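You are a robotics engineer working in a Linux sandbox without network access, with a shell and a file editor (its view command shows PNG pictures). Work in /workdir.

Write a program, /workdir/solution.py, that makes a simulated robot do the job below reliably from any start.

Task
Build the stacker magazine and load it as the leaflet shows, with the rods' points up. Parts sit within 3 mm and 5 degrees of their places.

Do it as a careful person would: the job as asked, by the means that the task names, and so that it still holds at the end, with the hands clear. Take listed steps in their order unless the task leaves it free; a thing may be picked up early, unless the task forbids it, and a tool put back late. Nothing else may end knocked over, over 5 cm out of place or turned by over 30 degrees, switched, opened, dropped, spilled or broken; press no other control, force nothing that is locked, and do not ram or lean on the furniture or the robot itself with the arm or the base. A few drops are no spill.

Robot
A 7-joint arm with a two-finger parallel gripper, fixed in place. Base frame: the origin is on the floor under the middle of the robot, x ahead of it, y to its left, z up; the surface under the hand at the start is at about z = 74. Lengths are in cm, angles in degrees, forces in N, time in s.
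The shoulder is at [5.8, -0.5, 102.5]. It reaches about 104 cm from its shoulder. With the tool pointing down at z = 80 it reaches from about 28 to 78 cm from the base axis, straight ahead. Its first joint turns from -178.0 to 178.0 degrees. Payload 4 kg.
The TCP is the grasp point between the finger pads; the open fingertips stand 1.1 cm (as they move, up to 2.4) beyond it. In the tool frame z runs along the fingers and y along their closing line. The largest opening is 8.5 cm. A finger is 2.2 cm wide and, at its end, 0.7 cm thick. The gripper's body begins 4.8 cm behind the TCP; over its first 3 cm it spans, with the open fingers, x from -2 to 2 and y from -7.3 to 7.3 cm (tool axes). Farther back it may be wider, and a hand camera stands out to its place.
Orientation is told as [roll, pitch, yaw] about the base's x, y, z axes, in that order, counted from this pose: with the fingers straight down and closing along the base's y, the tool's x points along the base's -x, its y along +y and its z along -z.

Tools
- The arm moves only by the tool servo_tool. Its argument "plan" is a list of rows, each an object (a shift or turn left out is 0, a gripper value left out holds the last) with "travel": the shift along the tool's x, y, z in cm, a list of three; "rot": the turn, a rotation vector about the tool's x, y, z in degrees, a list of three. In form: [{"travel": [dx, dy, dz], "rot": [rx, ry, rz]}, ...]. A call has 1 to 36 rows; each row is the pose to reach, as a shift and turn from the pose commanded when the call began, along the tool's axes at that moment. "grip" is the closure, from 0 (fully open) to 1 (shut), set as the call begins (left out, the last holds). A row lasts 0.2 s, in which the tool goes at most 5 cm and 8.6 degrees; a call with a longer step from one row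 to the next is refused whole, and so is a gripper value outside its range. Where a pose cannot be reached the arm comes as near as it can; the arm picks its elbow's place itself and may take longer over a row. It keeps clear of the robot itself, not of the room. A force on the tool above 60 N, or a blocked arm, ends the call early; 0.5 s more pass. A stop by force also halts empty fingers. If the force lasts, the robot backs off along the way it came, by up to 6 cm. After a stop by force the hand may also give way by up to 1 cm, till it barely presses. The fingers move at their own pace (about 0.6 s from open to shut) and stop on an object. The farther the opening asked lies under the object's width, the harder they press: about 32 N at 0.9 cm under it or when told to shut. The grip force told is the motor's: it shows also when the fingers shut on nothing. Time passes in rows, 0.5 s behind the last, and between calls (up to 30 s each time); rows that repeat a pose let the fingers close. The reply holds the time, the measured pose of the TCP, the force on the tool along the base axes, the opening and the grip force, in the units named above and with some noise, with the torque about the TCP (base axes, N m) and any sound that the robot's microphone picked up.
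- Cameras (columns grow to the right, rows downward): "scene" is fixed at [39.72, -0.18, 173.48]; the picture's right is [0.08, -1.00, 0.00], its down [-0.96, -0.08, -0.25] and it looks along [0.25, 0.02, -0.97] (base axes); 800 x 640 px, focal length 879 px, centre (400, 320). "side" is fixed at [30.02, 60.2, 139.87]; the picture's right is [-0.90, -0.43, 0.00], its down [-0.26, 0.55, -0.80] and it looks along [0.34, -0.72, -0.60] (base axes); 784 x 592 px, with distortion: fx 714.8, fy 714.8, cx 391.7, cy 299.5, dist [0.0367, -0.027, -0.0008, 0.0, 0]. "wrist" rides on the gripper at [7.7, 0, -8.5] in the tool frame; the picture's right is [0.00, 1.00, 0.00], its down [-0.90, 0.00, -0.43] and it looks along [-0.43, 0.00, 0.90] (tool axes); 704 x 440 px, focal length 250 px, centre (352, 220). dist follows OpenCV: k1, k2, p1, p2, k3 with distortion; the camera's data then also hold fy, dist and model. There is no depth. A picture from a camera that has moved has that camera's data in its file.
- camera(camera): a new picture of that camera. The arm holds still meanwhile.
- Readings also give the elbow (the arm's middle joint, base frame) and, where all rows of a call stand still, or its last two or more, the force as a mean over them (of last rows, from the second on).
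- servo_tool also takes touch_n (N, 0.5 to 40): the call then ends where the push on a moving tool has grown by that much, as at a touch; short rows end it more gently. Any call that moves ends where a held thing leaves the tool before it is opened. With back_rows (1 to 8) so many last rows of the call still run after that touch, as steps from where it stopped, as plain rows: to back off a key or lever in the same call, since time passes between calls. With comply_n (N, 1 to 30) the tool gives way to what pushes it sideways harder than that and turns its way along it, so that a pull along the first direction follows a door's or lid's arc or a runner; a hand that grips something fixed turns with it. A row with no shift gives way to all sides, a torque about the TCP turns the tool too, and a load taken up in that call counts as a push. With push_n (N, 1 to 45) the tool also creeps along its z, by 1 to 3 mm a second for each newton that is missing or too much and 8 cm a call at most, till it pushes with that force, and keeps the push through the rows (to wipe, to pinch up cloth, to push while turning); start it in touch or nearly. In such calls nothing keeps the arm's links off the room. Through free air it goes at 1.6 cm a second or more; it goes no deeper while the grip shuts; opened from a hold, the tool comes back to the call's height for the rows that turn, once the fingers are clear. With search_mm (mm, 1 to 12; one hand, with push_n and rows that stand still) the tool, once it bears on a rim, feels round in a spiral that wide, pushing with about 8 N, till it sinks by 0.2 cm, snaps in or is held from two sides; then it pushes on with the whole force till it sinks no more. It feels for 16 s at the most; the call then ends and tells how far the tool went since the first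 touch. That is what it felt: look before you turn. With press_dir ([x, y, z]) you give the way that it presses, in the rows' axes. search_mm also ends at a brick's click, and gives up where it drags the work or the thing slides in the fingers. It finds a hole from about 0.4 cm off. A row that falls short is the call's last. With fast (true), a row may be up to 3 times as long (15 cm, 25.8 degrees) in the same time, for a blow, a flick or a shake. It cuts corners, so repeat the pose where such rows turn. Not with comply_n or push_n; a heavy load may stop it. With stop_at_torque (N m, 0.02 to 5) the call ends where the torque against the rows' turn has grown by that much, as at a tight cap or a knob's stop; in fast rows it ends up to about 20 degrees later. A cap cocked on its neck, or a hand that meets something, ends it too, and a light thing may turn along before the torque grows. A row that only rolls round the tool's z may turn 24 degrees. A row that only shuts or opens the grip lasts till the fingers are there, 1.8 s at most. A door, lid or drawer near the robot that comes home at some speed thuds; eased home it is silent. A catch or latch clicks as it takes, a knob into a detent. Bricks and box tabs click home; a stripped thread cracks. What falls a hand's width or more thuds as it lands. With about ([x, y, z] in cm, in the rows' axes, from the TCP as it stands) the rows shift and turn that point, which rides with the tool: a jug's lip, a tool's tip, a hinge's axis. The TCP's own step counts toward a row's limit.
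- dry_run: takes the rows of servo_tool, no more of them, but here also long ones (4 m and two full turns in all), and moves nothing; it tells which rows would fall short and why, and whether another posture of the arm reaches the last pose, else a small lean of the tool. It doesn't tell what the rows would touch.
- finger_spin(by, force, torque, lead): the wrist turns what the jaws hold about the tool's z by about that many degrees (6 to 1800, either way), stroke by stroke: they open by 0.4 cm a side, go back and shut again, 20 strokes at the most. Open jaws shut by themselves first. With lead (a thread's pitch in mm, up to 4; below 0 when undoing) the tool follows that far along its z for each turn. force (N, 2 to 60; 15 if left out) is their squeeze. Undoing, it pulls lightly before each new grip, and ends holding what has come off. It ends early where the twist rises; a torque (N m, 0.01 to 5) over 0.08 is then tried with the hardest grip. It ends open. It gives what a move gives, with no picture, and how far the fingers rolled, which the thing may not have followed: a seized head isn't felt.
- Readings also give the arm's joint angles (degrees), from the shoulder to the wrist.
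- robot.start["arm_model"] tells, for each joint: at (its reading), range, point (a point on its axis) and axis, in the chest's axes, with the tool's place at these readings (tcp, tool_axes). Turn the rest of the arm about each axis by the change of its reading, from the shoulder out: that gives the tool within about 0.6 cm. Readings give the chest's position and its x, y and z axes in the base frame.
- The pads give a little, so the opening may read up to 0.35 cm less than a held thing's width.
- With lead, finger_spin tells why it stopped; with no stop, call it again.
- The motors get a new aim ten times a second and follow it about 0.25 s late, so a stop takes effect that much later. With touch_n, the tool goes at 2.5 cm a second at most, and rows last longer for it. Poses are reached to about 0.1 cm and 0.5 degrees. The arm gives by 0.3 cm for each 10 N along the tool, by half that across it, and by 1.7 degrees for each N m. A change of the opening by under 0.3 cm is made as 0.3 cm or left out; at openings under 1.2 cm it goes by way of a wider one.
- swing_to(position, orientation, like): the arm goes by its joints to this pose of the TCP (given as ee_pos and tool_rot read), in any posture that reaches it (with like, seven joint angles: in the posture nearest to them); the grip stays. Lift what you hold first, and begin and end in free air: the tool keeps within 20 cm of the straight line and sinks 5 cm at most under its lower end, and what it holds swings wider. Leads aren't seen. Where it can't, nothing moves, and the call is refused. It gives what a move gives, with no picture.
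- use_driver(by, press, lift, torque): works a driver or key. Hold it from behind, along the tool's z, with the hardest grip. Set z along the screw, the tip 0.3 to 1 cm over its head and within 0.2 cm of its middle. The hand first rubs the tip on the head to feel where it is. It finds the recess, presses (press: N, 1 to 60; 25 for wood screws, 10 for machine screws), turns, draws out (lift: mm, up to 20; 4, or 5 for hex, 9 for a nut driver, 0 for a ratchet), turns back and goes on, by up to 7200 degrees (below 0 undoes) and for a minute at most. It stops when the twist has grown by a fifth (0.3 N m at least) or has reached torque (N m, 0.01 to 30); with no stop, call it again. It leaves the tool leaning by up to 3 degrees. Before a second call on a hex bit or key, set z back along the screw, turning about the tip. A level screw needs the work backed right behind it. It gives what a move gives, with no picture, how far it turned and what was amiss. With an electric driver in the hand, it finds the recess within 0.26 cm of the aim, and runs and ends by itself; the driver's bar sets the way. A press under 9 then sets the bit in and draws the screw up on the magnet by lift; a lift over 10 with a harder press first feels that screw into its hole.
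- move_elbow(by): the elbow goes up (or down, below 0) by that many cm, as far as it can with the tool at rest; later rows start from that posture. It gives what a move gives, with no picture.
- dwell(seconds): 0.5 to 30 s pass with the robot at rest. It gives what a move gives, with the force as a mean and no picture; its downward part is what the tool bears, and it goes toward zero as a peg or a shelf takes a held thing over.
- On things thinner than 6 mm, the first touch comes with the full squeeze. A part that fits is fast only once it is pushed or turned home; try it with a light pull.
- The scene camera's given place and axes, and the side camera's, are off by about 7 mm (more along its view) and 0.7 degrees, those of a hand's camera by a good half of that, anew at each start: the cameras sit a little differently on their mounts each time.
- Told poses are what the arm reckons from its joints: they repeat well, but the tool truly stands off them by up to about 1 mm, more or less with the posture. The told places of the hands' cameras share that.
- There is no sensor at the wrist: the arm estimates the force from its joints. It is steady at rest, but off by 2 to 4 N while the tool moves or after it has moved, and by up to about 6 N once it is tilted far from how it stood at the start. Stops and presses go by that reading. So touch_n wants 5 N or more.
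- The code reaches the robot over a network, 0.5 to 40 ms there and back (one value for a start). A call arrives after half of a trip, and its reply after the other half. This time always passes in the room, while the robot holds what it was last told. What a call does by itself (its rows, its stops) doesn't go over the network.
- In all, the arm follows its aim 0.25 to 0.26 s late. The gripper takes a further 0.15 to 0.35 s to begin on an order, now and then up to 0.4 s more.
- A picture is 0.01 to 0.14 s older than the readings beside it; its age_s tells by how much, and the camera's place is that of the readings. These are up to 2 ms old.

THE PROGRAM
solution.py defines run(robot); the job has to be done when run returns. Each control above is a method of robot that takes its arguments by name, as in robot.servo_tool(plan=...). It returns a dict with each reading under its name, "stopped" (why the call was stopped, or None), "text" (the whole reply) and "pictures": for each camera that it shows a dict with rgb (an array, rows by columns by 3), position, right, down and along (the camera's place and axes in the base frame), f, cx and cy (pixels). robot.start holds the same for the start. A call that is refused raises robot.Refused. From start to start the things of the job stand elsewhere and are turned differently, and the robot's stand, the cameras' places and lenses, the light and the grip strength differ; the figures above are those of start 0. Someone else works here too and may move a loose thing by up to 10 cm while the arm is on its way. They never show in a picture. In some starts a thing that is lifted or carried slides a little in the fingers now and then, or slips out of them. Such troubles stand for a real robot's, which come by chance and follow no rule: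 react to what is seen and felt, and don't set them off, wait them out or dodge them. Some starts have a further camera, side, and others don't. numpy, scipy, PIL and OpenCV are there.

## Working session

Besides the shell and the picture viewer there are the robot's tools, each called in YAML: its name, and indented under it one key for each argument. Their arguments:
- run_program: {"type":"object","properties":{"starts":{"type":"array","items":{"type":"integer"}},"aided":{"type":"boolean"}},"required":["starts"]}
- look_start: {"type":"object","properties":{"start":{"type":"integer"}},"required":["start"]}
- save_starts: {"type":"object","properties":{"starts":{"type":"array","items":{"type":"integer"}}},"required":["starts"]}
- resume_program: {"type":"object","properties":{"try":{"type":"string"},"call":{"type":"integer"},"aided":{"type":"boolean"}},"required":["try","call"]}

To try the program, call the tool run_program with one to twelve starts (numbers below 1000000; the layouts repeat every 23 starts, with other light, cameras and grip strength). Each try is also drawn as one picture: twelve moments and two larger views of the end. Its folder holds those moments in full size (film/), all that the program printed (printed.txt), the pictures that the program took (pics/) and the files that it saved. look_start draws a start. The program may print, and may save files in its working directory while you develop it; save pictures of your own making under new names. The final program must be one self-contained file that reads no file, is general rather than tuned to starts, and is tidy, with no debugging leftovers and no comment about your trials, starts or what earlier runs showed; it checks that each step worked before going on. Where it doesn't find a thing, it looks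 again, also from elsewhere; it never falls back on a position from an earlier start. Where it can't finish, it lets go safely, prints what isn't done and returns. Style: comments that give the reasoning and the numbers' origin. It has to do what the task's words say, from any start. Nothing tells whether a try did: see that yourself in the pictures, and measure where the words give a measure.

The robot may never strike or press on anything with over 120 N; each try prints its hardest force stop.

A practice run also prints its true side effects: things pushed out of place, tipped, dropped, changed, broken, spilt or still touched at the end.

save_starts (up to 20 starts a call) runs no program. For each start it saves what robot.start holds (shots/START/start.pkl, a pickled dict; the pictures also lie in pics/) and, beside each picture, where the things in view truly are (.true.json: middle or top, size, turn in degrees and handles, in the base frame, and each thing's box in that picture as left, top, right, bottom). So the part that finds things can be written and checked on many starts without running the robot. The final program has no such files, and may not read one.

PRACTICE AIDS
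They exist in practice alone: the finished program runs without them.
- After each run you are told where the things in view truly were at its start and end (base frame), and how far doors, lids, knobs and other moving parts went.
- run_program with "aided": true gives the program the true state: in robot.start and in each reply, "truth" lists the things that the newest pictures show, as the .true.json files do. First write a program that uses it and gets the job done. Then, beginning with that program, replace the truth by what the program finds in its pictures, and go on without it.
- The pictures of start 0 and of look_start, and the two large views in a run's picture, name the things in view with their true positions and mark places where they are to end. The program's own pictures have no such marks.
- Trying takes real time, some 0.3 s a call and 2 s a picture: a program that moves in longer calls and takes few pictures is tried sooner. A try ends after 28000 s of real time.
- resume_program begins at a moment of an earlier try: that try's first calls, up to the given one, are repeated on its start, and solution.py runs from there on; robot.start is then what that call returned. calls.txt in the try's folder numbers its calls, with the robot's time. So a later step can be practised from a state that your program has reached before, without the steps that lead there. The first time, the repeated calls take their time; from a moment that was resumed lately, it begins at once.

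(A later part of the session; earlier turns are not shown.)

```bash
cd /workdir && cat src/a_geometry.py src/b_vision.py
```

```text
"""Builds the stacker magazine and loads it, in the leaflet's order.

Six rods go into the base, points up; the lift plate goes down over them; then each of the two
pockets between the rods gets a slug, a spacer disc and a second slug.

Everything is measured with the wrist camera, whose mount is first calibrated on the base. Each
part is looked at again just before it is gripped, once more in the fingers just before it is put
down, and a last time after it is let go. Lengths are in cm, angles in degrees, forces in N.
"""
from contextlib import suppress
from dataclasses import dataclass, replace
from itertools import count, cycle, product

import cv2
import numpy as np
from numpy.linalg import inv, norm
from scipy.ndimage import map_coordinates
from scipy.optimize import least_squares, minimize
from scipy.spatial import cKDTree
from scipy.spatial.transform import Rotation

# --------------------------------------------------------------------------------------------
# Frames (4 x 4 matrices)
# --------------------------------------------------------------------------------------------

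UP = np.array([0.0, 0.0, 1.0])


def frame(position=(0, 0, 0), turn=(0, 0, 0)):
    """The frame at a position, turned by a rotation vector."""
    pose = np.eye(4)
    pose[:3, :3] = Rotation.from_rotvec(turn, degrees=True).as_matrix()
    pose[:3, 3] = position
    return pose


def turn_of(pose):
    return Rotation.from_matrix(pose[:3, :3]).as_rotvec(degrees=True)


def place_of(pose):
    return pose[:3, 3].copy()


def heading_of(pose):
    """Where a frame's x axis points, seen from above."""
    return np.degrees(np.arctan2(pose[1, 0], pose[0, 0]))


def lean_of(pose):
    """The angle between a frame's z axis and the vertical."""
    return np.degrees(np.arccos(min(1.0, abs(pose[2, 2]))))


def raised(pose, by):
    return frame(by * UP) @ pose


def at_height(pose, z):
    return raised(pose, z - pose[2, 3])


def placed(pose, position):
    return frame(position - place_of(pose)) @ pose


def turned_like(pose, other):
    """The pose, or the same turned by half a circle, whichever is nearer to the other."""
    return pose if pose[:3, 0] @ other[:3, 0] >= 0 else pose @ frame(turn=180 * UP)


def carry(pose, points):
    return np.asarray(points, float) @ pose[:3, :3].T + pose[:3, 3]


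def apart(a, b):
    """The level distance between two frames."""
    return norm(a[:2, 3] - b[:2, 3])


def wrapped(angle):
    return (angle + 180) % 360 - 180


# --------------------------------------------------------------------------------------------
# The parts
# --------------------------------------------------------------------------------------------

@dataclass(frozen=True)
class Shape:
    """An upright block or cylinder. Its frame lies in the middle of its top, x along its length."""
    name: str
    colour: str
    length: float
    width: float
    height: float
    round: bool = False
    shiny: bool = False     # shiny sides mirror the table, so that only the top's rim shows

    def rim(self):
        """Points round the top's rim, and their outward normals."""
        if self.round:
            angle = np.arange(0, 2 * np.pi, np.pi / 24)
            normals = np.c_[np.cos(angle), np.sin(angle), 0 * angle]
            return normals * self.width / 2, normals
        points, normals = [], []
        a, b = self.length / 2, self.width / 2
        for side in (-1, 1):
            for x in np.linspace(0.4 - a, a - 0.4, 30):
                points.append((x, side * b, 0))
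                normals.append((0, side, 0))
            for y in np.linspace(0.4 - b, b - 0.4, 16):
                points.append((side * a, y, 0))
                normals.append((side, 0, 0))
        return np.array(points, float), np.array(normals, float)

    def top(self):
        """Points all over the top, 5 mm apart at most."""
        x, y = (np.linspace(-size / 2, size / 2, int(size / 0.5) + 2) for size in (self.length, self.width))
        points = np.array(list(product(x, y, [0.0])))
        return points[norm(points, axis=1) <= self.width / 2] if self.round else points

    def outside(self, x, y):
        """How far these points lie outside its plan; below 0 inside."""
        if self.round:
            return np.hypot(x, y) - self.width / 2
        return np.maximum(abs(x) - self.length / 2, abs(y) - self.width / 2)

    def hull(self):
        """Points round the top and round the underside."""
        points = self.rim()[0]
        if not self.round:
            points = corners([((-self.length / 2, self.length / 2), (-self.width / 2, self.width / 2), (0.0,))])
        return np.r_[points, points - self.height * UP]


@dataclass(eq=False)
class Thing:
    shape: Shape
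    pose: np.ndarray


# Sizes as measured on the parts.
BASE = Shape("base", "steel", 22.0, 9.6, 2.6, shiny=True)
RACK = Shape("rod block", "blue", 13.2, 8.8, 3.0)
PLATE = Shape("lift plate", "black", 20.0, 5.7, 0.8)
SLUG = Shape("slug", "steel", 5.0, 5.0, 2.0, round=True, shiny=True)
DISC = Shape("spacer disc", "orange", 5.0, 5.0, 0.8, round=True)
ROD = Shape("rod", "steel", 1.2, 1.2, 8.6, round=True, shiny=True)
# A lying rod counts as a bar, x towards its foot. It is "laid out" if it lies free and its point is known.
FALLEN_ROD = Shape("fallen rod", "gleam", ROD.height, ROD.width, ROD.width)
LAID_OUT_ROD = replace(FALLEN_ROD, name="laid-out rod")
ROD_IN_BAR = frame((-ROD.height / 2, 0, -ROD.width / 2), (0, -90, 0))
# A rod that has landed on its foot mirrors the table, and shows only by the flat of its point.
STANDING_ROD = replace(ROD, name="standing rod", colour="gleam", length=0.64, width=0.64)
LEAFLET = Shape("leaflet", "paper", 42.0, 4.0, 0.0)     # the strip along its foot

TABLE_Z = 74.0
REST_HEIGHT = 1.2           # the wooden rests under the discs and the plate
LEAFLET_SLOPE = 62.0
BASE_HOLES = [(x, y) for x in (-5.2, 0.0, 5.2) for y in (-1.8, 1.8)]
BASE_HOLE_RADIUS, BASE_HOLE_DEPTH, BASE_HOLE_CHAMFER = 0.63, 1.8, 0.07
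RACK_HOLES = [(x, y) for x in (-4.6, 0.0, 4.6) for y in (-2.4, 2.4)]
RACK_HOLE_DEPTH = 2.4
POCKETS = (-2.6, 2.6)       # midway between the pairs of rods

# --------------------------------------------------------------------------------------------
# The arm and the hand
# --------------------------------------------------------------------------------------------

SHOULDER = np.array([6.0, 0.0, 102.5])      # from the arm model, as is the next line
WRIST_TO_TCP = 30.95
REACH = 72.3                # shoulder to wrist with the elbow still bent by 20 degrees
NEAREST = 24.0              # and with the elbow folded as far as it goes, plus 2 cm
MOST_TWIST = 140.0          # the last joint turns by 175 degrees; the elbow's swing takes the rest
FULL_OPENING = 8.5
HAND_DOWN = np.diag([1.0, -1.0, -1.0, 1.0])
CAMERA_BLOCK = ((2.0, 10.0), (-3.0, 3.0), (-12.0, -7.3))
WRIST_BLOCK = ((-4.5, 4.5), (-4.5, 4.5), (-WRIST_TO_TCP, -9.0))


def hand_at(position, heading, pitch=0.0):
    """The hand pointing down with its camera towards heading; pitch swings the tips that way."""
    return frame(position, heading * UP) @ HAND_DOWN @ frame(turn=(0, pitch, 0))


def wrist_of(hand):
    """Where the wrist is for this pose of the hand, seen from the shoulder."""
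    return carry(hand, (0, 0, -WRIST_TO_TCP)) - SHOULDER


def bearing_of(hand):
    x, y, _ = wrist_of(hand)
    return np.degrees(np.arctan2(y, x))


def twist_of(hand):
    """The hand's heading against the arm's bearing, which is about the last joint's angle."""
    return wrapped(heading_of(hand) - bearing_of(hand))


def in_reach(hand):
    return NEAREST <= norm(wrist_of(hand)) <= REACH and abs(twist_of(hand)) <= MOST_TWIST


def within_reach(hand):
    """The pose, drawn in towards the shoulder as far as it has to be."""
    x, y, z = wrist_of(hand)
    excess = max(0.0, 1 - np.sqrt((REACH - 0.5) ** 2 - z ** 2) / np.hypot(x, y))
    return frame((-excess * x, -excess * y, 0)) @ hand


def outwards(point):
    return np.degrees(np.arctan2(point[1], point[0] - SHOULDER[0]))


def hand_over(point, heading=None):
    """The hand at a point, heading outwards unless told otherwise, and as upright as its reach allows."""
    hands = [hand_at(point, outwards(point) if heading is None else heading, pitch) for pitch in range(0, 50, 10)]
    return next((hand for hand in hands if in_reach(at_height(hand, max(point[2], 90)))), within_reach(hands[0]))


def fingertip(opening):
    """How far the tips stand beyond the TCP: they swing on 5.7 cm links, 1.1 cm when wide open."""
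    return np.sqrt(5.715 ** 2 - (opening / 2 - 0.5) ** 2) - 3.21


def hand_blocks(opening):
    """The fingers, their links and the palm as blocks (x, y and z ranges in the tool's frame)."""
    pad, tip = opening / 2, fingertip(opening)
    blocks = [((-2.0, 2.0), (-7.3, 7.3), (-9.0, -4.8))]
    for side in (-1, 1):
        for half_width, inner, outer, start, end in ((1.1, 0.0, 0.75, 0.0, 1.2),
                                                     (1.1, 0.0, 1.45, 1.2, 3.9),
                                                     (1.9, 0.1, 3.1, 3.9, 7.5)):
            blocks.append(((-half_width, half_width), (side * (pad + inner), side * (pad + outer)),
                           (tip - end, tip - start)))
    return blocks


def corners(blocks):
    return np.array([corner for block in blocks for corner in product(*block)])

# --------------------------------------------------------------------------------------------
# Seeing
# --------------------------------------------------------------------------------------------

RIDGE = 0.3         # a lying rod gleams: its core is at least this much brighter than its flanks
GLEAM_DEPTH = 0.45  # and seems to lie this far under its top


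def ramp(value, zero, one):
    return np.clip((value - zero) / (one - zero), 0, 1)


def colour_maps(rgb, clear):
    """How well each pixel fits each colour, from 0 to 1.

    Colours are log ratios to the table's green, which takes out exposure and colour cast. Against
    it, grey is 0.14 less green; warmth (red over blue) is -0.9 for the rod block, -0.1 for the
    plate, 0.04 for steel, 0.23 for the floor, 0.6 for wood and 1.3 for the discs; and the plate
    is 0.9 darker.
    """
    red, green, blue = np.log(cv2.GaussianBlur(rgb, (0, 0), 0.9) + 4).transpose(2, 0, 1)
    light, grey, warm = green, (red + blue) / 2 - green, red - blue
    plain = clear & (abs(warm) < 0.3) & (light > 3.9)
    table = plain & (grey < np.percentile(grey[plain], 8) + 0.05)
    light, grey, warm = (v - np.median(v[table]) for v in (light, grey, warm))
    detail = np.log(rgb[..., 1] + 4) - green       # what the blur took out
    not_green = ramp(grey, 0.05, 0.10)
    neutral = ramp(warm, -0.35, -0.22) * ramp(warm, 0.21, 0.13)
    return {"table": ramp(abs(grey), 0.09, 0.05) * ramp(abs(warm), 0.2, 0.12),
            "steel": not_green * neutral * ramp(light, -0.8, -0.55),
            "black": not_green * neutral * ramp(light, -0.45, -0.65),
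            "paper": not_green * ramp(light, -0.7, -0.4),
            "gleam": np.maximum(light + detail + 3 * np.minimum(grey, 0.14) - 2 * np.maximum(abs(warm) - 0.25, 0), -0.2),
            "blue": ramp(warm, -0.35, -0.55),
            "wood": ramp(warm, 0.33, 0.43) * ramp(warm, 0.95, 0.8) * ramp(grey, -0.06, 0.0),
            "orange": ramp(warm, 0.7, 0.95) * ramp(grey, 0.0, -0.08)}


class View:
    """A picture of the wrist camera; mount is the camera's frame in the hand's."""

    def __init__(self, picture, hand, opening, mount):
        self.rgb = np.asarray(picture["rgb"], np.float32)
        self.focal = picture["f"]
        self.centre = np.array([picture["cx"], picture["cy"]]) - 0.5
        self.hand, self.camera = hand, hand @ mount
        self.clear = np.ones(self.rgb.shape[:2], np.float32)     # 0 where the table is hidden
        for block in hand_blocks(opening):
            self.hide(carry(hand, corners([block])))
        self.colours = colour_maps(self.rgb, self.clear > 0)
        self.smooth = cv2.GaussianBlur(self.rgb, (0, 0), 0.6)

    def hide(self, points):
        outline = cv2.convexHull(np.round(self.pixels(points)).astype(np.int32))
        cv2.fillConvexPoly(self.clear, outline, 0)
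        cv2.polylines(self.clear, [outline], True, 0, 4)

    def pixels(self, points, camera=None):
        local = carry(inv(self.camera if camera is None else camera), points)
        return local[..., :2] / np.maximum(local[..., 2:], 0.1) * self.focal + self.centre

    @staticmethod
    def sample(image, pixels, order=1):
        return map_coordinates(image, [pixels[..., 1], pixels[..., 0]], order=order)

    def rim(self, thing):
        """The rim's points, their normals and their numbers.

        A matt side that faces the camera shows its upper or its lower edge, as the light falls,
        so there each point is listed twice.
        """
        points, normals = thing.shape.rim()
        eye = carry(inv(thing.pose), place_of(self.camera))
        facing = np.flatnonzero((((eye - points) * normals).sum(axis=1) > 0) & (not thing.shape.shiny))
        numbers = np.r_[np.arange(len(points)), facing]
        return np.r_[points, points[facing] - thing.shape.height * UP], normals[numbers], numbers

    def edges(self, pose, points, normals, colour, window):
        """Seeks an edge across each rim point, within so many pixels, with the colour inside it.

        Gives the edge's pixels, the directions across it, which points are in view, and which of
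        those have an edge.
        """
        middle = self.pixels(carry(pose, points))
        along = self.pixels(carry(pose, points + 0.01 * np.cross(UP, normals))) - middle
        across = along[:, ::-1] * (1, -1) / (norm(along, axis=1)[:, None] + 1e-9)
        outward = self.pixels(carry(pose, points + 0.01 * normals)) - middle
        across *= np.sign((outward * across).sum(axis=1))[:, None]
        steps = np.arange(-window - 0.5, window + 0.51, 0.25)
        line = middle[:, None] + steps[None, :, None] * across[:, None]
        profile = np.stack([self.sample(self.smooth[..., c], line) for c in range(3)], axis=-1)
        rise = norm(profile[:, 4:] - profile[:, :-4], axis=-1)      # over one pixel
        line = line[:, 2:-2]
        inside = self.sample(self.colours[colour], line - 2.5 * across[:, None])
        outside = self.sample(self.colours[colour], line + 2.5 * across[:, None])
        weight = (0.15 + inside) * (1.5 - outside)
        peak = np.zeros_like(rise, bool)
        peak[:, 1:-1] = (rise[:, 1:-1] >= rise[:, :-2]) & (rise[:, 1:-1] > rise[:, 2:])
        rows, best = np.arange(len(points)), np.argmax(peak * rise * weight, axis=1)
        # The edge's middle is the centre of the rise within a pixel of its peak.
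        share = np.maximum(rise - 0.6 * rise[rows, best][:, None], 0) + 1e-9
        share *= abs(np.arange(rise.shape[1]) - best[:, None]) <= 4
        found = (line * share[..., None]).sum(axis=1) / share.sum(axis=1)[:, None]
        visible = np.minimum(self.sample(self.clear, middle - 2 * across),
                             self.sample(self.clear, middle + 2 * across)) > 0.99
        good = visible & peak[rows, best] & (rise[rows, best] > 6) & (inside[rows, best] > 0.2)
        return found, across, visible, good

    def across_rod(self, pose, along, aside):
        """The gleam on lines across a lying rod, and which of the lines are in view."""
        axis = carry(pose, np.outer(along, (1, 0, 0)) - GLEAM_DEPTH * UP)
        side = np.cross(pose[:3, 0], axis[0] - place_of(self.camera))
        pixels = self.pixels(axis[:, None] + np.outer(aside, side / norm(side)))
        return self.sample(self.colours["gleam"], pixels), self.sample(self.clear, pixels).min(axis=1) > 0.99


def fit(thing, views, slack, error=0.3):
    """Moves a thing's rim onto the edges in the views. Gives the thing and its support.

    slack is how far it is expected to be off along and about its own axes (0 holds that one), and
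    error how far off the rim may be at first. The support is the share of the rim in view that
    lies on an edge, taken for the worse of the thing's two directions: long sides alone don't
    tell where a block ends.
    """
    slack = np.array(slack, float)
    free = slack > 0

    def posed(values):
        change = np.zeros(6)
        change[free] = values
        return thing.pose @ frame(change[:3], change[3:])

    def misses(values):
        pose = posed(values)
        return np.concatenate([((view.pixels(carry(pose, points)) - found) * across).sum(axis=1)
                               for view, points, found, across in matches])

    facings = thing.shape.rim()[1][:, :2] ** 2
    values = np.zeros(free.sum())
    for share in (1.0, 0.6, 0.3, 0.0, 0.0):
        now, matches, matched, in_view = Thing(thing.shape, posed(values)), [], [], 0
        for index, view in enumerate(views):
            scale = view.focal / norm(place_of(now.pose) - place_of(view.camera))
            points, normals, numbers = view.rim(now)
            found, across, visible, good = view.edges(now.pose, points, normals, thing.shape.colour,
                                                      np.ceil(2 + share * error * scale))
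            matches.append((view, points[good], found[good], across[good]))
            matched += list(index * len(facings) + numbers[good])
            in_view += facings[np.unique(numbers[visible])].sum(axis=0)
        if len(matched) < 10:
            return thing, 0.0
        values = least_squares(lambda v: np.r_[misses(v), 0.3 * v / slack[free]], values,
                               loss="soft_l1" if share else "cauchy", f_scale=0.5, max_nfev=20).x
    hits = facings[np.unique(np.array(matched)[abs(misses(values)) < 0.9]) % len(facings)].sum(axis=0)
    return Thing(thing.shape, posed(values)), min(hits / np.maximum(in_view, 0.3 * facings.sum(axis=0)))


def fit_gleam(rod, views, slack):
    """Moves a lying rod onto its gleam, as it has no sharp edges. Gives the rod and its support.

    The support is the share of its length that is brighter than both flanks, less the share of
    the stretches beyond its ends that is so too.
    """
    slack = np.multiply(slack, (1, 1, 1, 0, 1, 1))      # it has no roll to speak of
    free = slack > 0
    along = np.arange(-5.7, 5.8, 0.2)
    inside = abs(along) < rod.shape.length / 2

    def posed(values):
        change = np.zeros(6)
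        change[free] = values * slack[free]
        return rod.pose @ frame(change[:3], change[3:])

    def support(pose, full):
        ridges, weights = [], []
        for view in views:
            gleam, visible = view.across_rod(pose, along, (-0.7, -0.5, -0.25, 0.0, 0.25, 0.5, 0.7))
            flank = np.maximum(gleam[:, :2].min(axis=1), gleam[:, 5:].min(axis=1))
            ridges.append(ramp(gleam[:, 2:5].mean(axis=1) - flank, 0, full))
            weights.append(visible / norm(place_of(pose) - place_of(view.camera)) ** 2)
        ridge = np.average(ridges, axis=0, weights=np.add(weights, 1e-9)) * np.any(weights, axis=0)
        return ridge[inside].mean() - 0.5 * ridge[~inside].mean()

    # With a higher ceiling the score peaks on the core, instead of being level all over the rod.
    values = minimize(lambda v: 0.005 * v @ v - support(posed(v), 4 * RIDGE), np.zeros(free.sum()), method="Nelder-Mead",
                      options={"initial_simplex": 0.4 * np.eye(free.sum() + 1, free.sum()),
                               "xatol": 0.03, "fatol": 0.003}).x
    return Thing(rod.shape, posed(values)), support(posed(values), RIDGE)


def bluntness(rod, view):
    """By how much a lying rod's shoulders show more at its +x end than at the other, seen from above.

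    Over its last 5 mm the point is under 9 mm wide, and the foot 12 mm. On the bare table this
    gives about 0.5 if the foot lies towards +x, and -0.5 if the point does.
    """
    def fullness(end):
        along = end * np.arange(2.0, 5.0, 0.05)
        gleam, visible = view.across_rod(rod.pose, along, np.arange(-0.8, 0.81, 0.05))
        width = ramp(gleam, 0.15, 0.45).sum(axis=1)
        width /= max(np.median(width[:20]), 1e-3)
        last = np.flatnonzero(np.r_[True, width[1:] > 0.25])[-1]
        return width[max(0, last - 14):last - 3].mean() if visible.all() and last > 30 else np.nan

    return np.nan_to_num(fullness(1) - fullness(-1))


def point_support(rod, views):
    """Grows with the share of the views in which a standing rod's point is brighter than all round it.

    Against the bright base it isn't, so one view in two has to be enough.
    """
    shares = []
    for view in views:
        core, ring = (view.pixels(carry(rod.pose, radius * ROD.rim()[1])) for radius in (0.15, 0.6))
        if view.sample(view.clear, ring).min() > 0.99:
            gleam = view.colours["gleam"]
            shares.append(ramp(view.sample(gleam, core).mean() - view.sample(gleam, ring).max(), 0, RIDGE))
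    return np.sqrt(sum(shares) / max(len(shares), 1))


def recognise(guesses, views, error=0.5):
    """Fits a thing to the views, and gives it and its support.

    Height and lean show only faintly in the size and shape of a rim. So they are taken from the
    first guess, unless a later one, or leaving them free, fits clearly better.
    """
    shape = guesses[0].shape
    if shape is STANDING_ROD:
        return guesses[0], point_support(guesses[0], views)
    turn = 0 if shape.round else 3
    tries = [(guess, (1, 1, 0, 0, 0, turn)) for guess in guesses]
    if shape not in (BASE, RACK):
        tries.append((guesses[-1], (1, 1, 0.7, 8, 8, turn)))
    best, most = guesses[0], 0.0
    for guess, slack in tries:
        if most < 0.87:
            found, support = fit_gleam(guess, views, slack) if shape is FALLEN_ROD else fit(guess, views, slack, error)
            if support > most + 0.13:
                best, most = found, support
    return best, most


def plan_view(views, colour, z, centre, half, step):
    """The colour's map on the level z, averaged over the views: the map, where it is known, and its grid."""
    x, y = (c + np.arange(-h, h + step / 2, step) for c, h in zip(centre, np.broadcast_to(half, 2)))
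    grid = np.stack([*np.meshgrid(x, y), np.full((len(y), len(x)), z)], axis=-1)
    total, weight = np.zeros((2, len(y), len(x)), np.float32)
    for view in views:
        pixels = view.pixels(grid)
        nearness = view.sample(view.clear, pixels) / norm(grid - place_of(view.camera), axis=-1) ** 2
        total += nearness * view.sample(view.colours[colour], pixels)
        weight += nearness
    return total / np.maximum(weight, 1e-9), (weight > 1e-9).astype(np.float32), grid


def footprint(shape, heading, step, margin=0.0, shift=(0.0, 0.0)):
    """The shape's plan, grown by a margin, as a filter. shift counts along and across it."""
    size = int((np.hypot(shape.length, shape.width) / 2 + 1.5 * max(margin, 2.0) + norm(shift)) / step)
    cells = np.arange(-size, size + 1) * step
    x, y = np.meshgrid(cells, cells)
    cos, sin = np.cos(np.radians(heading)), np.sin(np.radians(heading))
    outside = shape.outside(x * cos + y * sin - shift[0], y * cos - x * sin - shift[1])
    return ramp(outside - margin, step / 2, -step / 2).astype(np.float32)


def mean_over(kernel, image):
    return cv2.filter2D(image, -1, kernel / kernel.sum(), borderType=cv2.BORDER_CONSTANT)


def patch_score(shape, heading, step, level, known):
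    """High where the shape's colour fills its outline and not the band round it."""
    inner = footprint(shape, heading, step)
    band = footprint(shape, heading, step, min(1.2, shape.width / 3)) - inner
    inside, around = (mean_over(kernel, level * known) / np.maximum(mean_over(kernel, known), 1e-3)
                      for kernel in (inner, band))
    return (inside - around) * ramp(mean_over(inner, known), 0.3, 0.7)


def ridge_score(shape, heading, step, level, known):
    """High where a line is brighter than both its flanks for the shape's length, and no farther."""
    def strip(image, length, width, *shift):
        return mean_over(footprint(replace(shape, length=length, width=width), heading, step, shift=shift), image)

    level = np.where(known > 0, level, 3)
    flank = np.maximum(*(np.minimum(*(strip(level, 1.2, 0.15, 0, side * aside) for aside in (0.5, 0.7))) for side in (-1, 1)))
    ridge = known * ramp(strip(level, 1.2, 0.5, 0, 0) - flank, 0, RIDGE)
    beyond = np.maximum(strip(ridge, 1.5, 0.2, -5.7, 0), strip(ridge, 1.5, 0.2, 5.7, 0))
    return strip(ridge, shape.length - 1, 0.2, 0, 0) - 0.5 * beyond


def point_score(shape, heading, step, level, known):
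    """High where a dot of the shape's size is brighter than all round it."""
    ring = footprint(shape, heading, step, 0.35) - footprint(shape, heading, step, 0.25)
    around = cv2.dilate(np.where(known > 0, level, 3), np.uint8(ring > 0.5))
    return (mean_over(footprint(shape, heading, step), level) - around) / (1.5 * RIDGE)


def spot(shape, views, z, centre, half, least=0.45):
    """Rough places of a shape whose top is at the height z, best first."""
    scoring, step, depth = {FALLEN_ROD: (ridge_score, 0.15, GLEAM_DEPTH), STANDING_ROD: (point_score, 0.1, 0.0)}.get(
        shape, (patch_score, min(0.4, shape.width / 14), 0.0))
    level, known, grid = plan_view(views, shape.colour, z - depth, centre[:2],
                                   np.add(half, shape.length / 2 + 1.2), step)
    headings = [0] if shape.round else range(-180, 0, 4)
    scores = [scoring(shape, heading, step, level, known) for heading in headings]
    score, heading = np.max(scores, axis=0), np.take(headings, np.argmax(scores, axis=0))
    score[(abs(grid[..., :2] - centre[:2]) > np.add(half, step)).any(axis=-1)] = 0
    things = []
    while score.max() > least and len(things) < 8:
        cell = np.unravel_index(score.argmax(), score.shape)
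        things.append(Thing(shape, at_height(frame(grid[cell], heading[cell] * UP), z)))
        score[norm(grid - grid[cell], axis=-1) < 0.45 * (shape.length + shape.width)] = 0
    return things


def calibrate(mount, base, views, z_slack=0.15):
    """Refines the camera's mount and the base's pose together, from the base's rim and holes.

    Gives both, and the base's support. The views take the new mount.
    """
    points, normals = BASE.rim()
    circle = np.array([(np.cos(a), np.sin(a), 0) for a in np.arange(0, 6.28, np.pi / 6)])
    holes = np.concatenate([(x, y, -BASE_HOLE_CHAMFER) + BASE_HOLE_RADIUS * circle for x, y in BASE_HOLES])
    points, normals = np.r_[points, holes], np.r_[normals, -np.tile(circle, (6, 1))]
    on_rim = np.arange(len(points)) < len(points) - len(holes)
    # The mount is good to 4 mm and 0.4 degrees. The last unknown is by how much blur makes a
    # bright face look larger, in pixels.
    slack = np.array([0.4, 0.4, 0.4, 0.5, 0.5, 0.5, 2, 2, z_slack, 5, 0.3])

    def unpack(v):
        v = v * slack
        return mount @ frame(v[:3], v[3:6]), base.pose @ frame(v[6:9], v[9] * UP)

    def misses(v):
        camera, pose = unpack(v)
        return np.concatenate([
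            ((view.pixels(carry(pose, points[good]), view.hand @ camera) - found[good]) * across[good])
            .sum(axis=1) + v[10] * slack[10] for view, found, across, good in matches])

    values = np.zeros(len(slack))
    for window in (16, 10, 6, 3, 2, 2):
        camera, pose = unpack(values)
        matches = []
        for view in views:
            view.camera = view.hand @ camera
            found, across, _, good = view.edges(pose, points, normals, "steel", window)
            matches.append((view, found, across, good & (on_rim | (window <= 3))))
        values = least_squares(lambda v: np.r_[misses(v), 0.5 * v], values, loss="soft_l1", f_scale=0.4).x
    camera, pose = unpack(values)
    for view in views:
        view.camera = view.hand @ camera
    return camera, Thing(BASE, pose), fit(Thing(BASE, pose), views, (1, 1, 0, 0, 0, 1), 0.1)[1]
```

```bash
cd /workdir && cat src/c_arm.py src/d_planning.py src/e_bench.py
```

```text
# --------------------------------------------------------------------------------------------
# Moving
# --------------------------------------------------------------------------------------------

class Mishap(Exception):
    """A step went wrong in a way that a fresh look and another try may mend."""


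class Unfinished(Exception):
    """The job can't go on."""


CLEAR_Z = 84.5      # 1.1 cm over the points of the seated rods, the tallest things on the table


def lifted(hand, held=None):
    """The hand raised until it, and the thing that it holds, pass over the rods."""
    points = corners(hand_blocks(0.0 if held is None else held.shape.width) + [CAMERA_BLOCK])
    if held is not None:
        # It should pass even if it slides down to the last centimetre of the fingers.
        slide = max(0.0, fingertip(held.shape.width) - held.pose[2, 3] - 1.1)
        points = np.r_[points, carry(held.pose, held.shape.hull() - slide * UP)]
    return raised(hand, max(0.0, CLEAR_Z - carry(hand, points)[:, 2].min()))


class Arm:
    """Takes the hand to poses in the base frame, and keeps track of what it holds."""

    def __init__(self, robot):
        self.robot = robot
        self.held = None        # a Thing in the hand's frame
        self.is_shut = False
        self.read(robot.start)
        self.aim = self.pose    # the commanded pose, from which a call's rows count
        picture = robot.start["pictures"]["wrist"]
        camera = frame(picture["position"])
        camera[:3, :3] = np.transpose([picture[axis] for axis in ("right", "down", "along")])
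        self.mount = inv(self.pose) @ camera

    def read(self, reply):
        turn = Rotation.from_euler("xyz", reply["tool_rot"], degrees=True)
        self.pose = frame(reply["ee_pos"], turn.as_rotvec(degrees=True)) @ np.diag([-1, 1, -1, 1])
        self.opening = reply["gripper_width"]
        self.last_joint = reply["joint angles"][-1]

    def look(self):
        picture = self.robot.camera(camera="wrist")["pictures"]["wrist"]
        return View(picture, self.pose, self.opening, self.mount)

    def servo(self, poses, **options):
        """Runs one call through these poses. Tells whether it was stopped early."""
        steps = [inv(self.aim) @ pose for pose in poses]
        reply = self.robot.servo_tool(plan=[{"travel": place_of(step).tolist(), "rot": turn_of(step).tolist()}
                                            for step in steps], **options)
        self.read(reply)
        stopped = bool(reply["stopped"]) or norm(place_of(self.pose) - place_of(poses[-1])) > 1.0
        self.aim = self.pose if stopped else poses[-1]
        if self.held and self.opening < self.held.shape.width - 0.6:
            name, self.held = self.held.shape.name, None
            raise Mishap(f"the {name} slipped out of the fingers")
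        return stopped

    def path(self, goal, step):
        """Poses from the aim to the goal, in rows of at most step cm and 8 degrees.

        The hand turns the way that keeps the last joint in range. The wrist, not the TCP, goes
        straight over the table, so that all poses between two reachable ones are reachable too.
        """
        start = self.aim
        twist = self.last_joint + wrapped(twist_of(start) - self.last_joint)
        turn = twist_of(goal) + bearing_of(goal) - twist - bearing_of(start)
        lean = turn_of(inv(frame(turn=turn * UP) @ start) @ goal)

        def pose_at(share):
            pose = frame(turn=share * turn * UP) @ start @ frame(turn=share * lean)
            pose[:3, 3] += (1 - share) * wrist_of(start) + share * wrist_of(goal) - wrist_of(pose)
            return at_height(pose, (1 - share) * start[2, 3] + share * goal[2, 3])

        for rows in count(1):
            poses = [pose_at(share) for share in np.linspace(0, 1, rows + 1)]
            if rows * 8 >= abs(turn) + norm(lean) and all(
                    norm(place_of(a) - place_of(b)) <= step for a, b in zip(poses, poses[1:])):
                return poses[1:]

    def follow(self, goal, step, rest=0, **options):
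        """Goes to the goal and rests there for so many rows, unless it is stopped. Tells whether it was."""
        poses = self.path(goal, step) + [goal] * rest
        # A call has 36 rows at most, and its turn has to stay under half a circle.
        per_call = 36 if abs(twist_of(goal) - self.last_joint) < 60 else 20
        return any(self.servo(poses[first:first + per_call], **options)
                   for first in range(0, len(poses), per_call))

    def move(self, goal, step=4.5):
        """Goes through free air. A picture may be 0.14 s old, so the arm is given time to settle."""
        if self.follow(goal, step, rest=2):
            raise Mishap("the arm was stopped on its way")
        # After a stop the commanded pose is known only roughly. Readings in free air scatter
        # round it by up to 1 mm and 0.4 degrees; each of them draws the estimate a little closer,
        # and at least that close.
        error = inv(self.aim) @ self.pose
        self.aim = self.aim @ frame(*(miss - np.clip(0.75 * miss, -scatter, scatter)
                                      for miss, scatter in ((place_of(error), 0.1), (turn_of(error), 0.4))))

    def lower(self, goal, step=0.5, touch=8.0):
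        """Goes down to the goal or to a touch. Tells how far above the goal the hand ended."""
        if self.follow(goal, step, touch_n=touch):
            self.aim = at_height(goal, self.pose[2, 3])
        return self.pose[2, 3] - goal[2, 3]

    def rise(self, step=3.0):
        goal = lifted(self.aim, self.held)
        if goal[2, 3] > self.aim[2, 3] + 0.3:
            self.move(goal, step)

    def travel(self, goal):
        """Goes up clear of everything, and over to the goal or the place above it."""
        self.rise()
        goal = lifted(goal, self.held)
        poses = self.path(goal, 4.5)
        halfway = poses[len(poses) // 2]
        if lifted(halfway, self.held)[2, 3] > halfway[2, 3] + 0.5:     # a turn swings something down
            self.move(lifted(halfway, self.held))
        self.move(goal)

    def open_to(self, opening):
        self.held, self.is_shut = None, opening == 0
        self.servo([self.aim], grip=1 - opening / FULL_OPENING)

# --------------------------------------------------------------------------------------------
# Choosing how to hold a part
# --------------------------------------------------------------------------------------------

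@dataclass(frozen=True)
class Handling:
    depths: tuple       # how far the fingertips go below the part's top, best first
    take: float         # the opening on the way down to the part
    leave: float        # the opening that lets it go between the rods
    headings: tuple = tuple(range(0, 360, 15))
    pitches: tuple = (0, 10, 20, 30, 40)
    shifts: tuple = (0,)
    rolls: tuple = (0,)


HANDLING = {
    # A rod is held over the pads' whole length, so that it can't swivel.
    ROD: Handling((3.8,), 2.6, 2.4),
    STANDING_ROD: Handling((3.8,), 2.6, 2.4),
    # On the 8 mm parts the tips stay 1 mm above the underside, clear of what the part is put on.
    PLATE: Handling((0.7, 0.5, 0.35), 7.0, 6.6, (0, 180), shifts=(0, -1.5, 1.5, -3, 3), rolls=(0, -3, 3)),
    DISC: Handling((0.7, 0.5), 6.6, 6.0),
    SLUG: Handling((1.3,), 6.8, 6.0),
    FALLEN_ROD: Handling((0.85,), 2.0, 2.0, (0, 180), shifts=(0, -1, 1, -2, 2, -3, 3, -4, 4), rolls=(0, -8, 8)),
    # The hand takes it slantwise behind its point, and stands it up by leaning the other way.
    LAID_OUT_ROD: Handling((1.1,), 2.0, 2.0, (0,), pitches=(50,), shifts=(-1.8,))}


def grips(shape):
    """Ways to hold a part, as (cost, the hand's pose in the part's frame).

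    The hand is best upright, in the middle and deep. Pitching it brings the wrist nearer to the
    shoulder; the part then sits towards the fingertips' lower corner.
    """
    ways = HANDLING[shape]
    for heading, pitch, depth, shift, roll in product(ways.headings, ways.pitches, ways.depths, ways.shifts, ways.rolls):
        to_corner = 0.02 * pitch
        sunk = depth - (1.1 - to_corner) * np.sin(np.radians(pitch))
        yield (0.12 * pitch + 0.4 * abs(shift) + 8 * (ways.depths[0] - depth) + 0.7 * abs(roll),
               frame((shift, 0, -sunk), (roll, 0, 0)) @ hand_at((0, 0, 0), heading, pitch)
               @ frame((to_corner, 0, -fingertip(shape.width))))


def solid(thing):
    """Points over a thing's top and down its sides, to the table."""
    top = carry(thing.pose, thing.shape.top())
    rim = carry(thing.pose, thing.shape.rim()[0])
    return np.concatenate([top] + [rim - depth * UP for depth in np.arange(0, top[:, 2].max() - TABLE_Z, 0.7)])


def clearance(hand, opening, obstacles):
    """The least gap between the hand and the obstacles' points.

    The points go down to the table, so this holds for the hand's way down from above too.
    """
    ranges = np.sort(hand_blocks(opening) + [CAMERA_BLOCK, WRIST_BLOCK], axis=-1)
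    points = carry(inv(hand), obstacles)
    points = points[(abs(points[:, :2]) < 12).all(axis=1)][:, None]
    outside = np.maximum(np.maximum(ranges[..., 0] - points, points - ranges[..., 1]), 0)
    return norm(outside, axis=-1).min(initial=np.inf)


def awkwardness(hand, held, opening, obstacles, table_z):
    """The cost of a pose at which the fingers have this opening or hold a thing; infinite where it won't do."""
    if not (in_reach(hand) and in_reach(lifted(hand, held))):
        return np.inf
    openings = (opening, held.shape.width) if held else (opening,)
    if min(carry(hand, corners(hand_blocks(w) + [CAMERA_BLOCK]))[:, 2].min() for w in openings) < table_z:
        return np.inf
    gap = min(clearance(hand, w, obstacles) for w in openings)
    return np.inf if gap < 0.25 else 2 * max(0.0, 1 - gap) ** 2 + 0.003 * abs(twist_of(hand))


def grip_options(thing, obstacles, table_z):
    """The grips for which there is room, cheapest first."""
    options = [(cost + awkwardness(thing.pose @ grip, Thing(thing.shape, inv(grip)), HANDLING[thing.shape].take,
                                   obstacles, table_z), grip) for cost, grip in grips(thing.shape)]
    return sorted((option for option in options if option[0] < np.inf), key=lambda option: option[0])


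def overlap(thing, obstacles):
    """How many of the obstacles' points lie in a thing or over it."""
    x, y, z = carry(inv(thing.pose), obstacles).T
    return np.count_nonzero((thing.shape.outside(x, y) < -0.25) & (z > 0.5 - thing.shape.height))


def settled(thing, obstacles, table_z):
    """The thing lying level on whatever is under its middle."""
    under = obstacles[norm(obstacles[:, :2] - thing.pose[:2, 3], axis=1) < 0.4, 2]
    top = under.max(initial=table_z) + thing.shape.height
    return Thing(thing.shape, frame((*thing.pose[:2, 3], top), heading_of(thing.pose) * UP))


def drags(shape):
    """Ways to drag a part, shortest first: its shifts cm by cm. A rod goes only lengthwise, or it would roll."""
    for length, heading in product((2, 4, 6, 9, 12, 15), range(0, 360, 180 if shape is FALLEN_ROD else 45)):
        yield [frame(carry(frame(turn=heading * UP), (x, 0, 0))) for x in range(length + 1)]


def presses(shape):
    """Poses, in a part's frame, in which the shut fingers bear on its top."""
    spots = product((0, -2, 2, -3.2, 3.2, -4.2, 4.2), (0, -0.6, 0.6)) if shape is FALLEN_ROD else [(0, 0)]
    for (x, y), pitch, heading in product(spots, (0, 10, -10, 20, -20), range(0, 360, 90)):
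        yield hand_at((x, y, 0), heading, pitch) @ frame((0, 0, -fingertip(0.0)))


def seats(shape, place):
    """All poses in which a part sits in a place; it may be turned about its own axis."""
    return [place @ frame(turn=turn * UP) for turn in range(0, 360, 15 if shape.round else 180)]

# --------------------------------------------------------------------------------------------
# What is where
# --------------------------------------------------------------------------------------------

TABLE_MIDDLE, TABLE_HALF = np.array([62.0, 3.0]), (34.0, 55.0)      # the arm's working area
STOCK = {ROD: 6, PLATE: 1, SLUG: 4, DISC: 2}
SEEN = 0.6          # a real rim has at least this share of it on edges, look-alikes have less


def looks(shape):
    """The shapes that a part may show when it is out of its holder."""
    return (FALLEN_ROD, STANDING_ROD) if shape is ROD else (shape,)


class Bench:
    """The things on the table, as last seen."""

    def __init__(self):
        self.z = TABLE_Z
        self.base = self.rack = None
        self.slots = []                     # the rod block's holes that have a rod
        self.loose = []
        self.ghosts = []                    # poses at which a closer look or a grip found nothing
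        self.fitted = []                    # what is in the magazine, in the base's frame
        self.rests = self.leaflet = np.empty((0, 3))        # points over them
        self.table = self.grid = None       # where the table is, on a 1 cm grid

    def things(self):
        blocks = [self.base, self.rack, *map(self.rod_in, self.slots)] if self.rack else [self.base]
        return blocks + self.loose + list(map(self.in_place, self.fitted))

    def levels(self, shape, dropped=False):
        """The heights of a thing's top when it lies flat.

        What was dropped may lie on any other thing, but only the plate on the rods' points.
        """
        floors = [self.z, self.z + REST_HEIGHT][:1 + (dropped or shape in (PLATE, DISC))]
        for thing in self.things() if dropped else []:
            top = thing.pose[2, 3]
            is_floor = thing.shape.height < ROD.height or shape is PLATE
            if is_floor and min(abs(top - floor) for floor in floors) > 0.3:
                floors.append(top)
        return [floor + shape.height for floor in floors]

    def search(self, shape, views, centre=TABLE_MIDDLE, half=TABLE_HALF, dropped=False):
        """The things of a shape that are not in their places yet, best first."""
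        for view in views if dropped else []:
            self.hide_lookalikes(view)
        # A standing rod's point shows in some views only, so an average would lose it.
        batches = [[view] for view in views] if shape is STANDING_ROD else [views]
        found = [recognise([guess], views, 0.8) for z, batch in product(self.levels(shape, dropped), batches)
                 for guess in spot(shape, batch, z, centre, half)]
        things = []
        for thing, support in sorted(found, key=lambda pair: -pair[1]):
            is_new = all(apart(thing.pose, other.pose) > min(3, shape.length) for other in things)
            if support > SEEN and is_new and self.is_possible(thing):
                things.append(thing)
        return [thing for thing in things if not self.in_magazine(thing)]

    def is_possible(self, thing):
        """Whether a thing can be like that: over the table, lying or leaning, and a standing rod on something."""
        if thing.shape is STANDING_ROD and abs(settled(thing, self.obstacles(), self.z).pose[2, 3] - thing.pose[2, 3]) > 0.4:
            return False
        return lean_of(thing.pose) < 40 and self.over_table(thing).any()

    def refresh(self, thing, views):
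        """Updates a thing's pose from the views; someone may have moved it by 10 cm. Tells if it was seen."""
        flat = [Thing(thing.shape, frame((*thing.pose[:2, 3], z), heading_of(thing.pose) * UP))
                for z in self.levels(thing.shape) if abs(z - thing.pose[2, 3]) < 0.6]
        found, support = recognise(flat + [thing], views)
        if support < SEEN + 0.1 or apart(found.pose, thing.pose) > 0.8:
            others = [other for other in self.loose if other is not thing and other.shape is thing.shape]
            near = [new for new in self.search(thing.shape, views, place_of(thing.pose), 12)
                    if all(apart(new.pose, other.pose) > 3 for other in others)]
            if near:
                found = min(near, key=lambda new: apart(new.pose, thing.pose))
            elif support < SEEN:
                return False
        thing.pose = turned_like(found.pose, thing.pose)
        return True

    def in_magazine(self, thing):
        return any(part.shape is thing.shape and norm(place_of(self.in_place(part).pose) - place_of(thing.pose)) < 1.5
                   for part in self.fitted)

    def note_fitted(self, part):
        self.fitted.append(part)
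        self.loose = [thing for thing in self.loose if not self.in_magazine(thing)]

    def missing(self, shape):
        """How many parts of a shape are not accounted for."""
        return STOCK[shape] - sum(thing.shape in (shape, *looks(shape)) for thing in self.things())

    def take_stock(self, views):
        """Finds everything anew in views of the whole table."""
        green, _, self.grid = plan_view(views, "table", self.z, TABLE_MIDDLE, TABLE_HALF, 1.0)
        # The table goes on under the things, which are less than 15 cm wide.
        self.table = cv2.morphologyEx(np.float32(green > 0.5), cv2.MORPH_CLOSE, np.ones((15, 15)))
        for block in ("base", "rack"):
            known = getattr(self, block)
            for thing in self.search(BASE if block == "base" else RACK, views)[:1]:
                setattr(self, block, Thing(thing.shape, turned_like(thing.pose, known.pose)) if known else thing)
        self.slots = [slot for slot in RACK_HOLES if self.rack and self.is_filled(slot, views)]
        if not len(self.leaflet):
            self.leaflet = self.find_leaflet(views)
        self.loose = []
        for shape in (PLATE, SLUG, DISC):
            self.note_loose(shape, self.search(shape, views))
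        self.rests = self.find_rests(views)
        for shape in STOCK:
            if self.missing(shape) > 0:
                self.note_loose(shape, [thing for look in looks(shape) for thing in self.search(look, views, dropped=True)])

    def note_loose(self, shape, found):
        """Takes as many of the things found as there are parts missing; what has misled before comes last."""
        for thing in sorted(found, key=lambda thing: -min([3, *(apart(thing.pose, ghost) for ghost in self.ghosts)])):
            is_known = any(other.shape is thing.shape and apart(other.pose, thing.pose) < 3 for other in self.loose)
            if self.missing(shape) > 0 and not is_known:
                self.loose.append(thing)

    def is_filled(self, slot, views):
        """An empty hole is at most a third as bright as the block round it, a rod's foot two thirds.

        A hole under a fallen rod looks filled too, until the fingers have found nothing there.
        """
        for view in views:
            hole, around = (view.pixels(carry(self.rack.pose, radius * ROD.rim()[1] + (*slot, 0)))
                            for radius in (0.3, 1.2))
            blue = view.smooth[..., 2]
            if (view.sample(view.clear, around).min() > 0.99
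                    and np.median(view.sample(blue, hole)) < 0.46 * np.median(view.sample(blue, around))):
                return False
        return slot in self.slots or all(
            norm(place_of(ghost) - place_of(self.rod_in(slot).pose)) > 0.5 for ghost in self.ghosts)

    def find_rests(self, views):
        wood, _, grid = plan_view(views, "wood", self.z + REST_HEIGHT, TABLE_MIDDLE, TABLE_HALF, 0.4)
        points = grid[wood > 0.5]
        # Where a disc's orange blends into the green, it passes for wood.
        for disc in (thing for thing in self.loose if thing.shape is DISC):
            points = points[norm(points[:, :2] - disc.pose[:2, 3], axis=1) > DISC.width / 2 + 0.8]
        return points - 0.3 * UP    # so that a fingertip just above a rest counts as clear

    def find_leaflet(self, views):
        """Points over the leaflet, which stands behind the base and leans away."""
        behind = place_of(self.base.pose) + (22, 0, 0)
        for foot in spot(LEAFLET, views, self.z, behind, (10, 20), least=0.3)[:1]:
            away = np.sign(foot.pose[0, 1])
            return carry(foot.pose, [(x, away * (z / np.tan(np.radians(LEAFLET_SLOPE)) - 2.5), z)
                                     for x in range(-24, 25) for z in range(28)])
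        return np.empty((0, 3))

    def rod_in(self, slot):
        return Thing(ROD, self.rack.pose @ frame((*slot, ROD.height - RACK_HOLE_DEPTH)))

    def in_place(self, part):
        return Thing(part.shape, self.base.pose @ part.pose)

    def hide_fitted(self, view, z):
        """Masks what stands in the magazine above a height."""
        for thing in map(self.in_place, self.fitted):
            if thing.pose[2, 3] > z + 0.1:
                view.hide(np.maximum(carry(thing.pose, thing.shape.hull()), (-np.inf, -np.inf, z)))

    def hide_lookalikes(self, view):
        """Masks the known rods' points and the leaflet's lines and dots, which pass for a dropped rod."""
        for rod in (thing for thing in self.things() if thing.shape is ROD):
            view.hide(carry(rod.pose, ROD.rim()[0]))
        if len(self.leaflet):
            view.hide(self.leaflet[self.leaflet[:, 2] > self.z + 1.5])

    def obstacles(self, but=None):
        others = [thing for thing in self.things() if not (but and np.allclose(thing.pose, but.pose))]
        return np.concatenate([self.rests, self.leaflet, *map(solid, others)])

    def lies_free(self, thing):
        """Whether it lies flat on the table with nothing within 1.5 cm."""
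        gaps = cKDTree(self.obstacles(but=thing)[:, :2]).query(carry(thing.pose, thing.shape.top())[:, :2])[0]
        return abs(thing.pose[2, 3] - self.z - thing.shape.height) < 0.05 and lean_of(thing.pose) < 1 and gaps.min() > 1.5

    def over_table(self, thing):
        """Which points of a thing's hull are over the open table: not beyond its edge, nor on the leaflet."""
        return cKDTree(self.grid[self.table > 0][:, :2]).query(carry(thing.pose, thing.shape.hull())[:, :2])[0] < 1.2

    def free_places(self, shape):
        """Poses on the bare table where there is room for a part and an upright hand reaches it."""
        bare = self.table * np.float32(cKDTree(self.obstacles()[:, :2]).query(self.grid[..., :2])[0] > 1.0)
        margin = 3.0 if shape is FALLEN_ROD else 1.0        # a rod may roll a little
        places = []
        for heading in [0] if shape.round else range(0, 180, 30):
            fits = mean_over(footprint(shape, heading, 1.0, margin), bare) > 0.995
            places += [frame(point + shape.height * UP, heading * UP) for point in self.grid[::2, ::2][fits[::2, ::2]]
                       if in_reach(hand_at(point + 18 * UP, outwards(point)))]
        return places
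```

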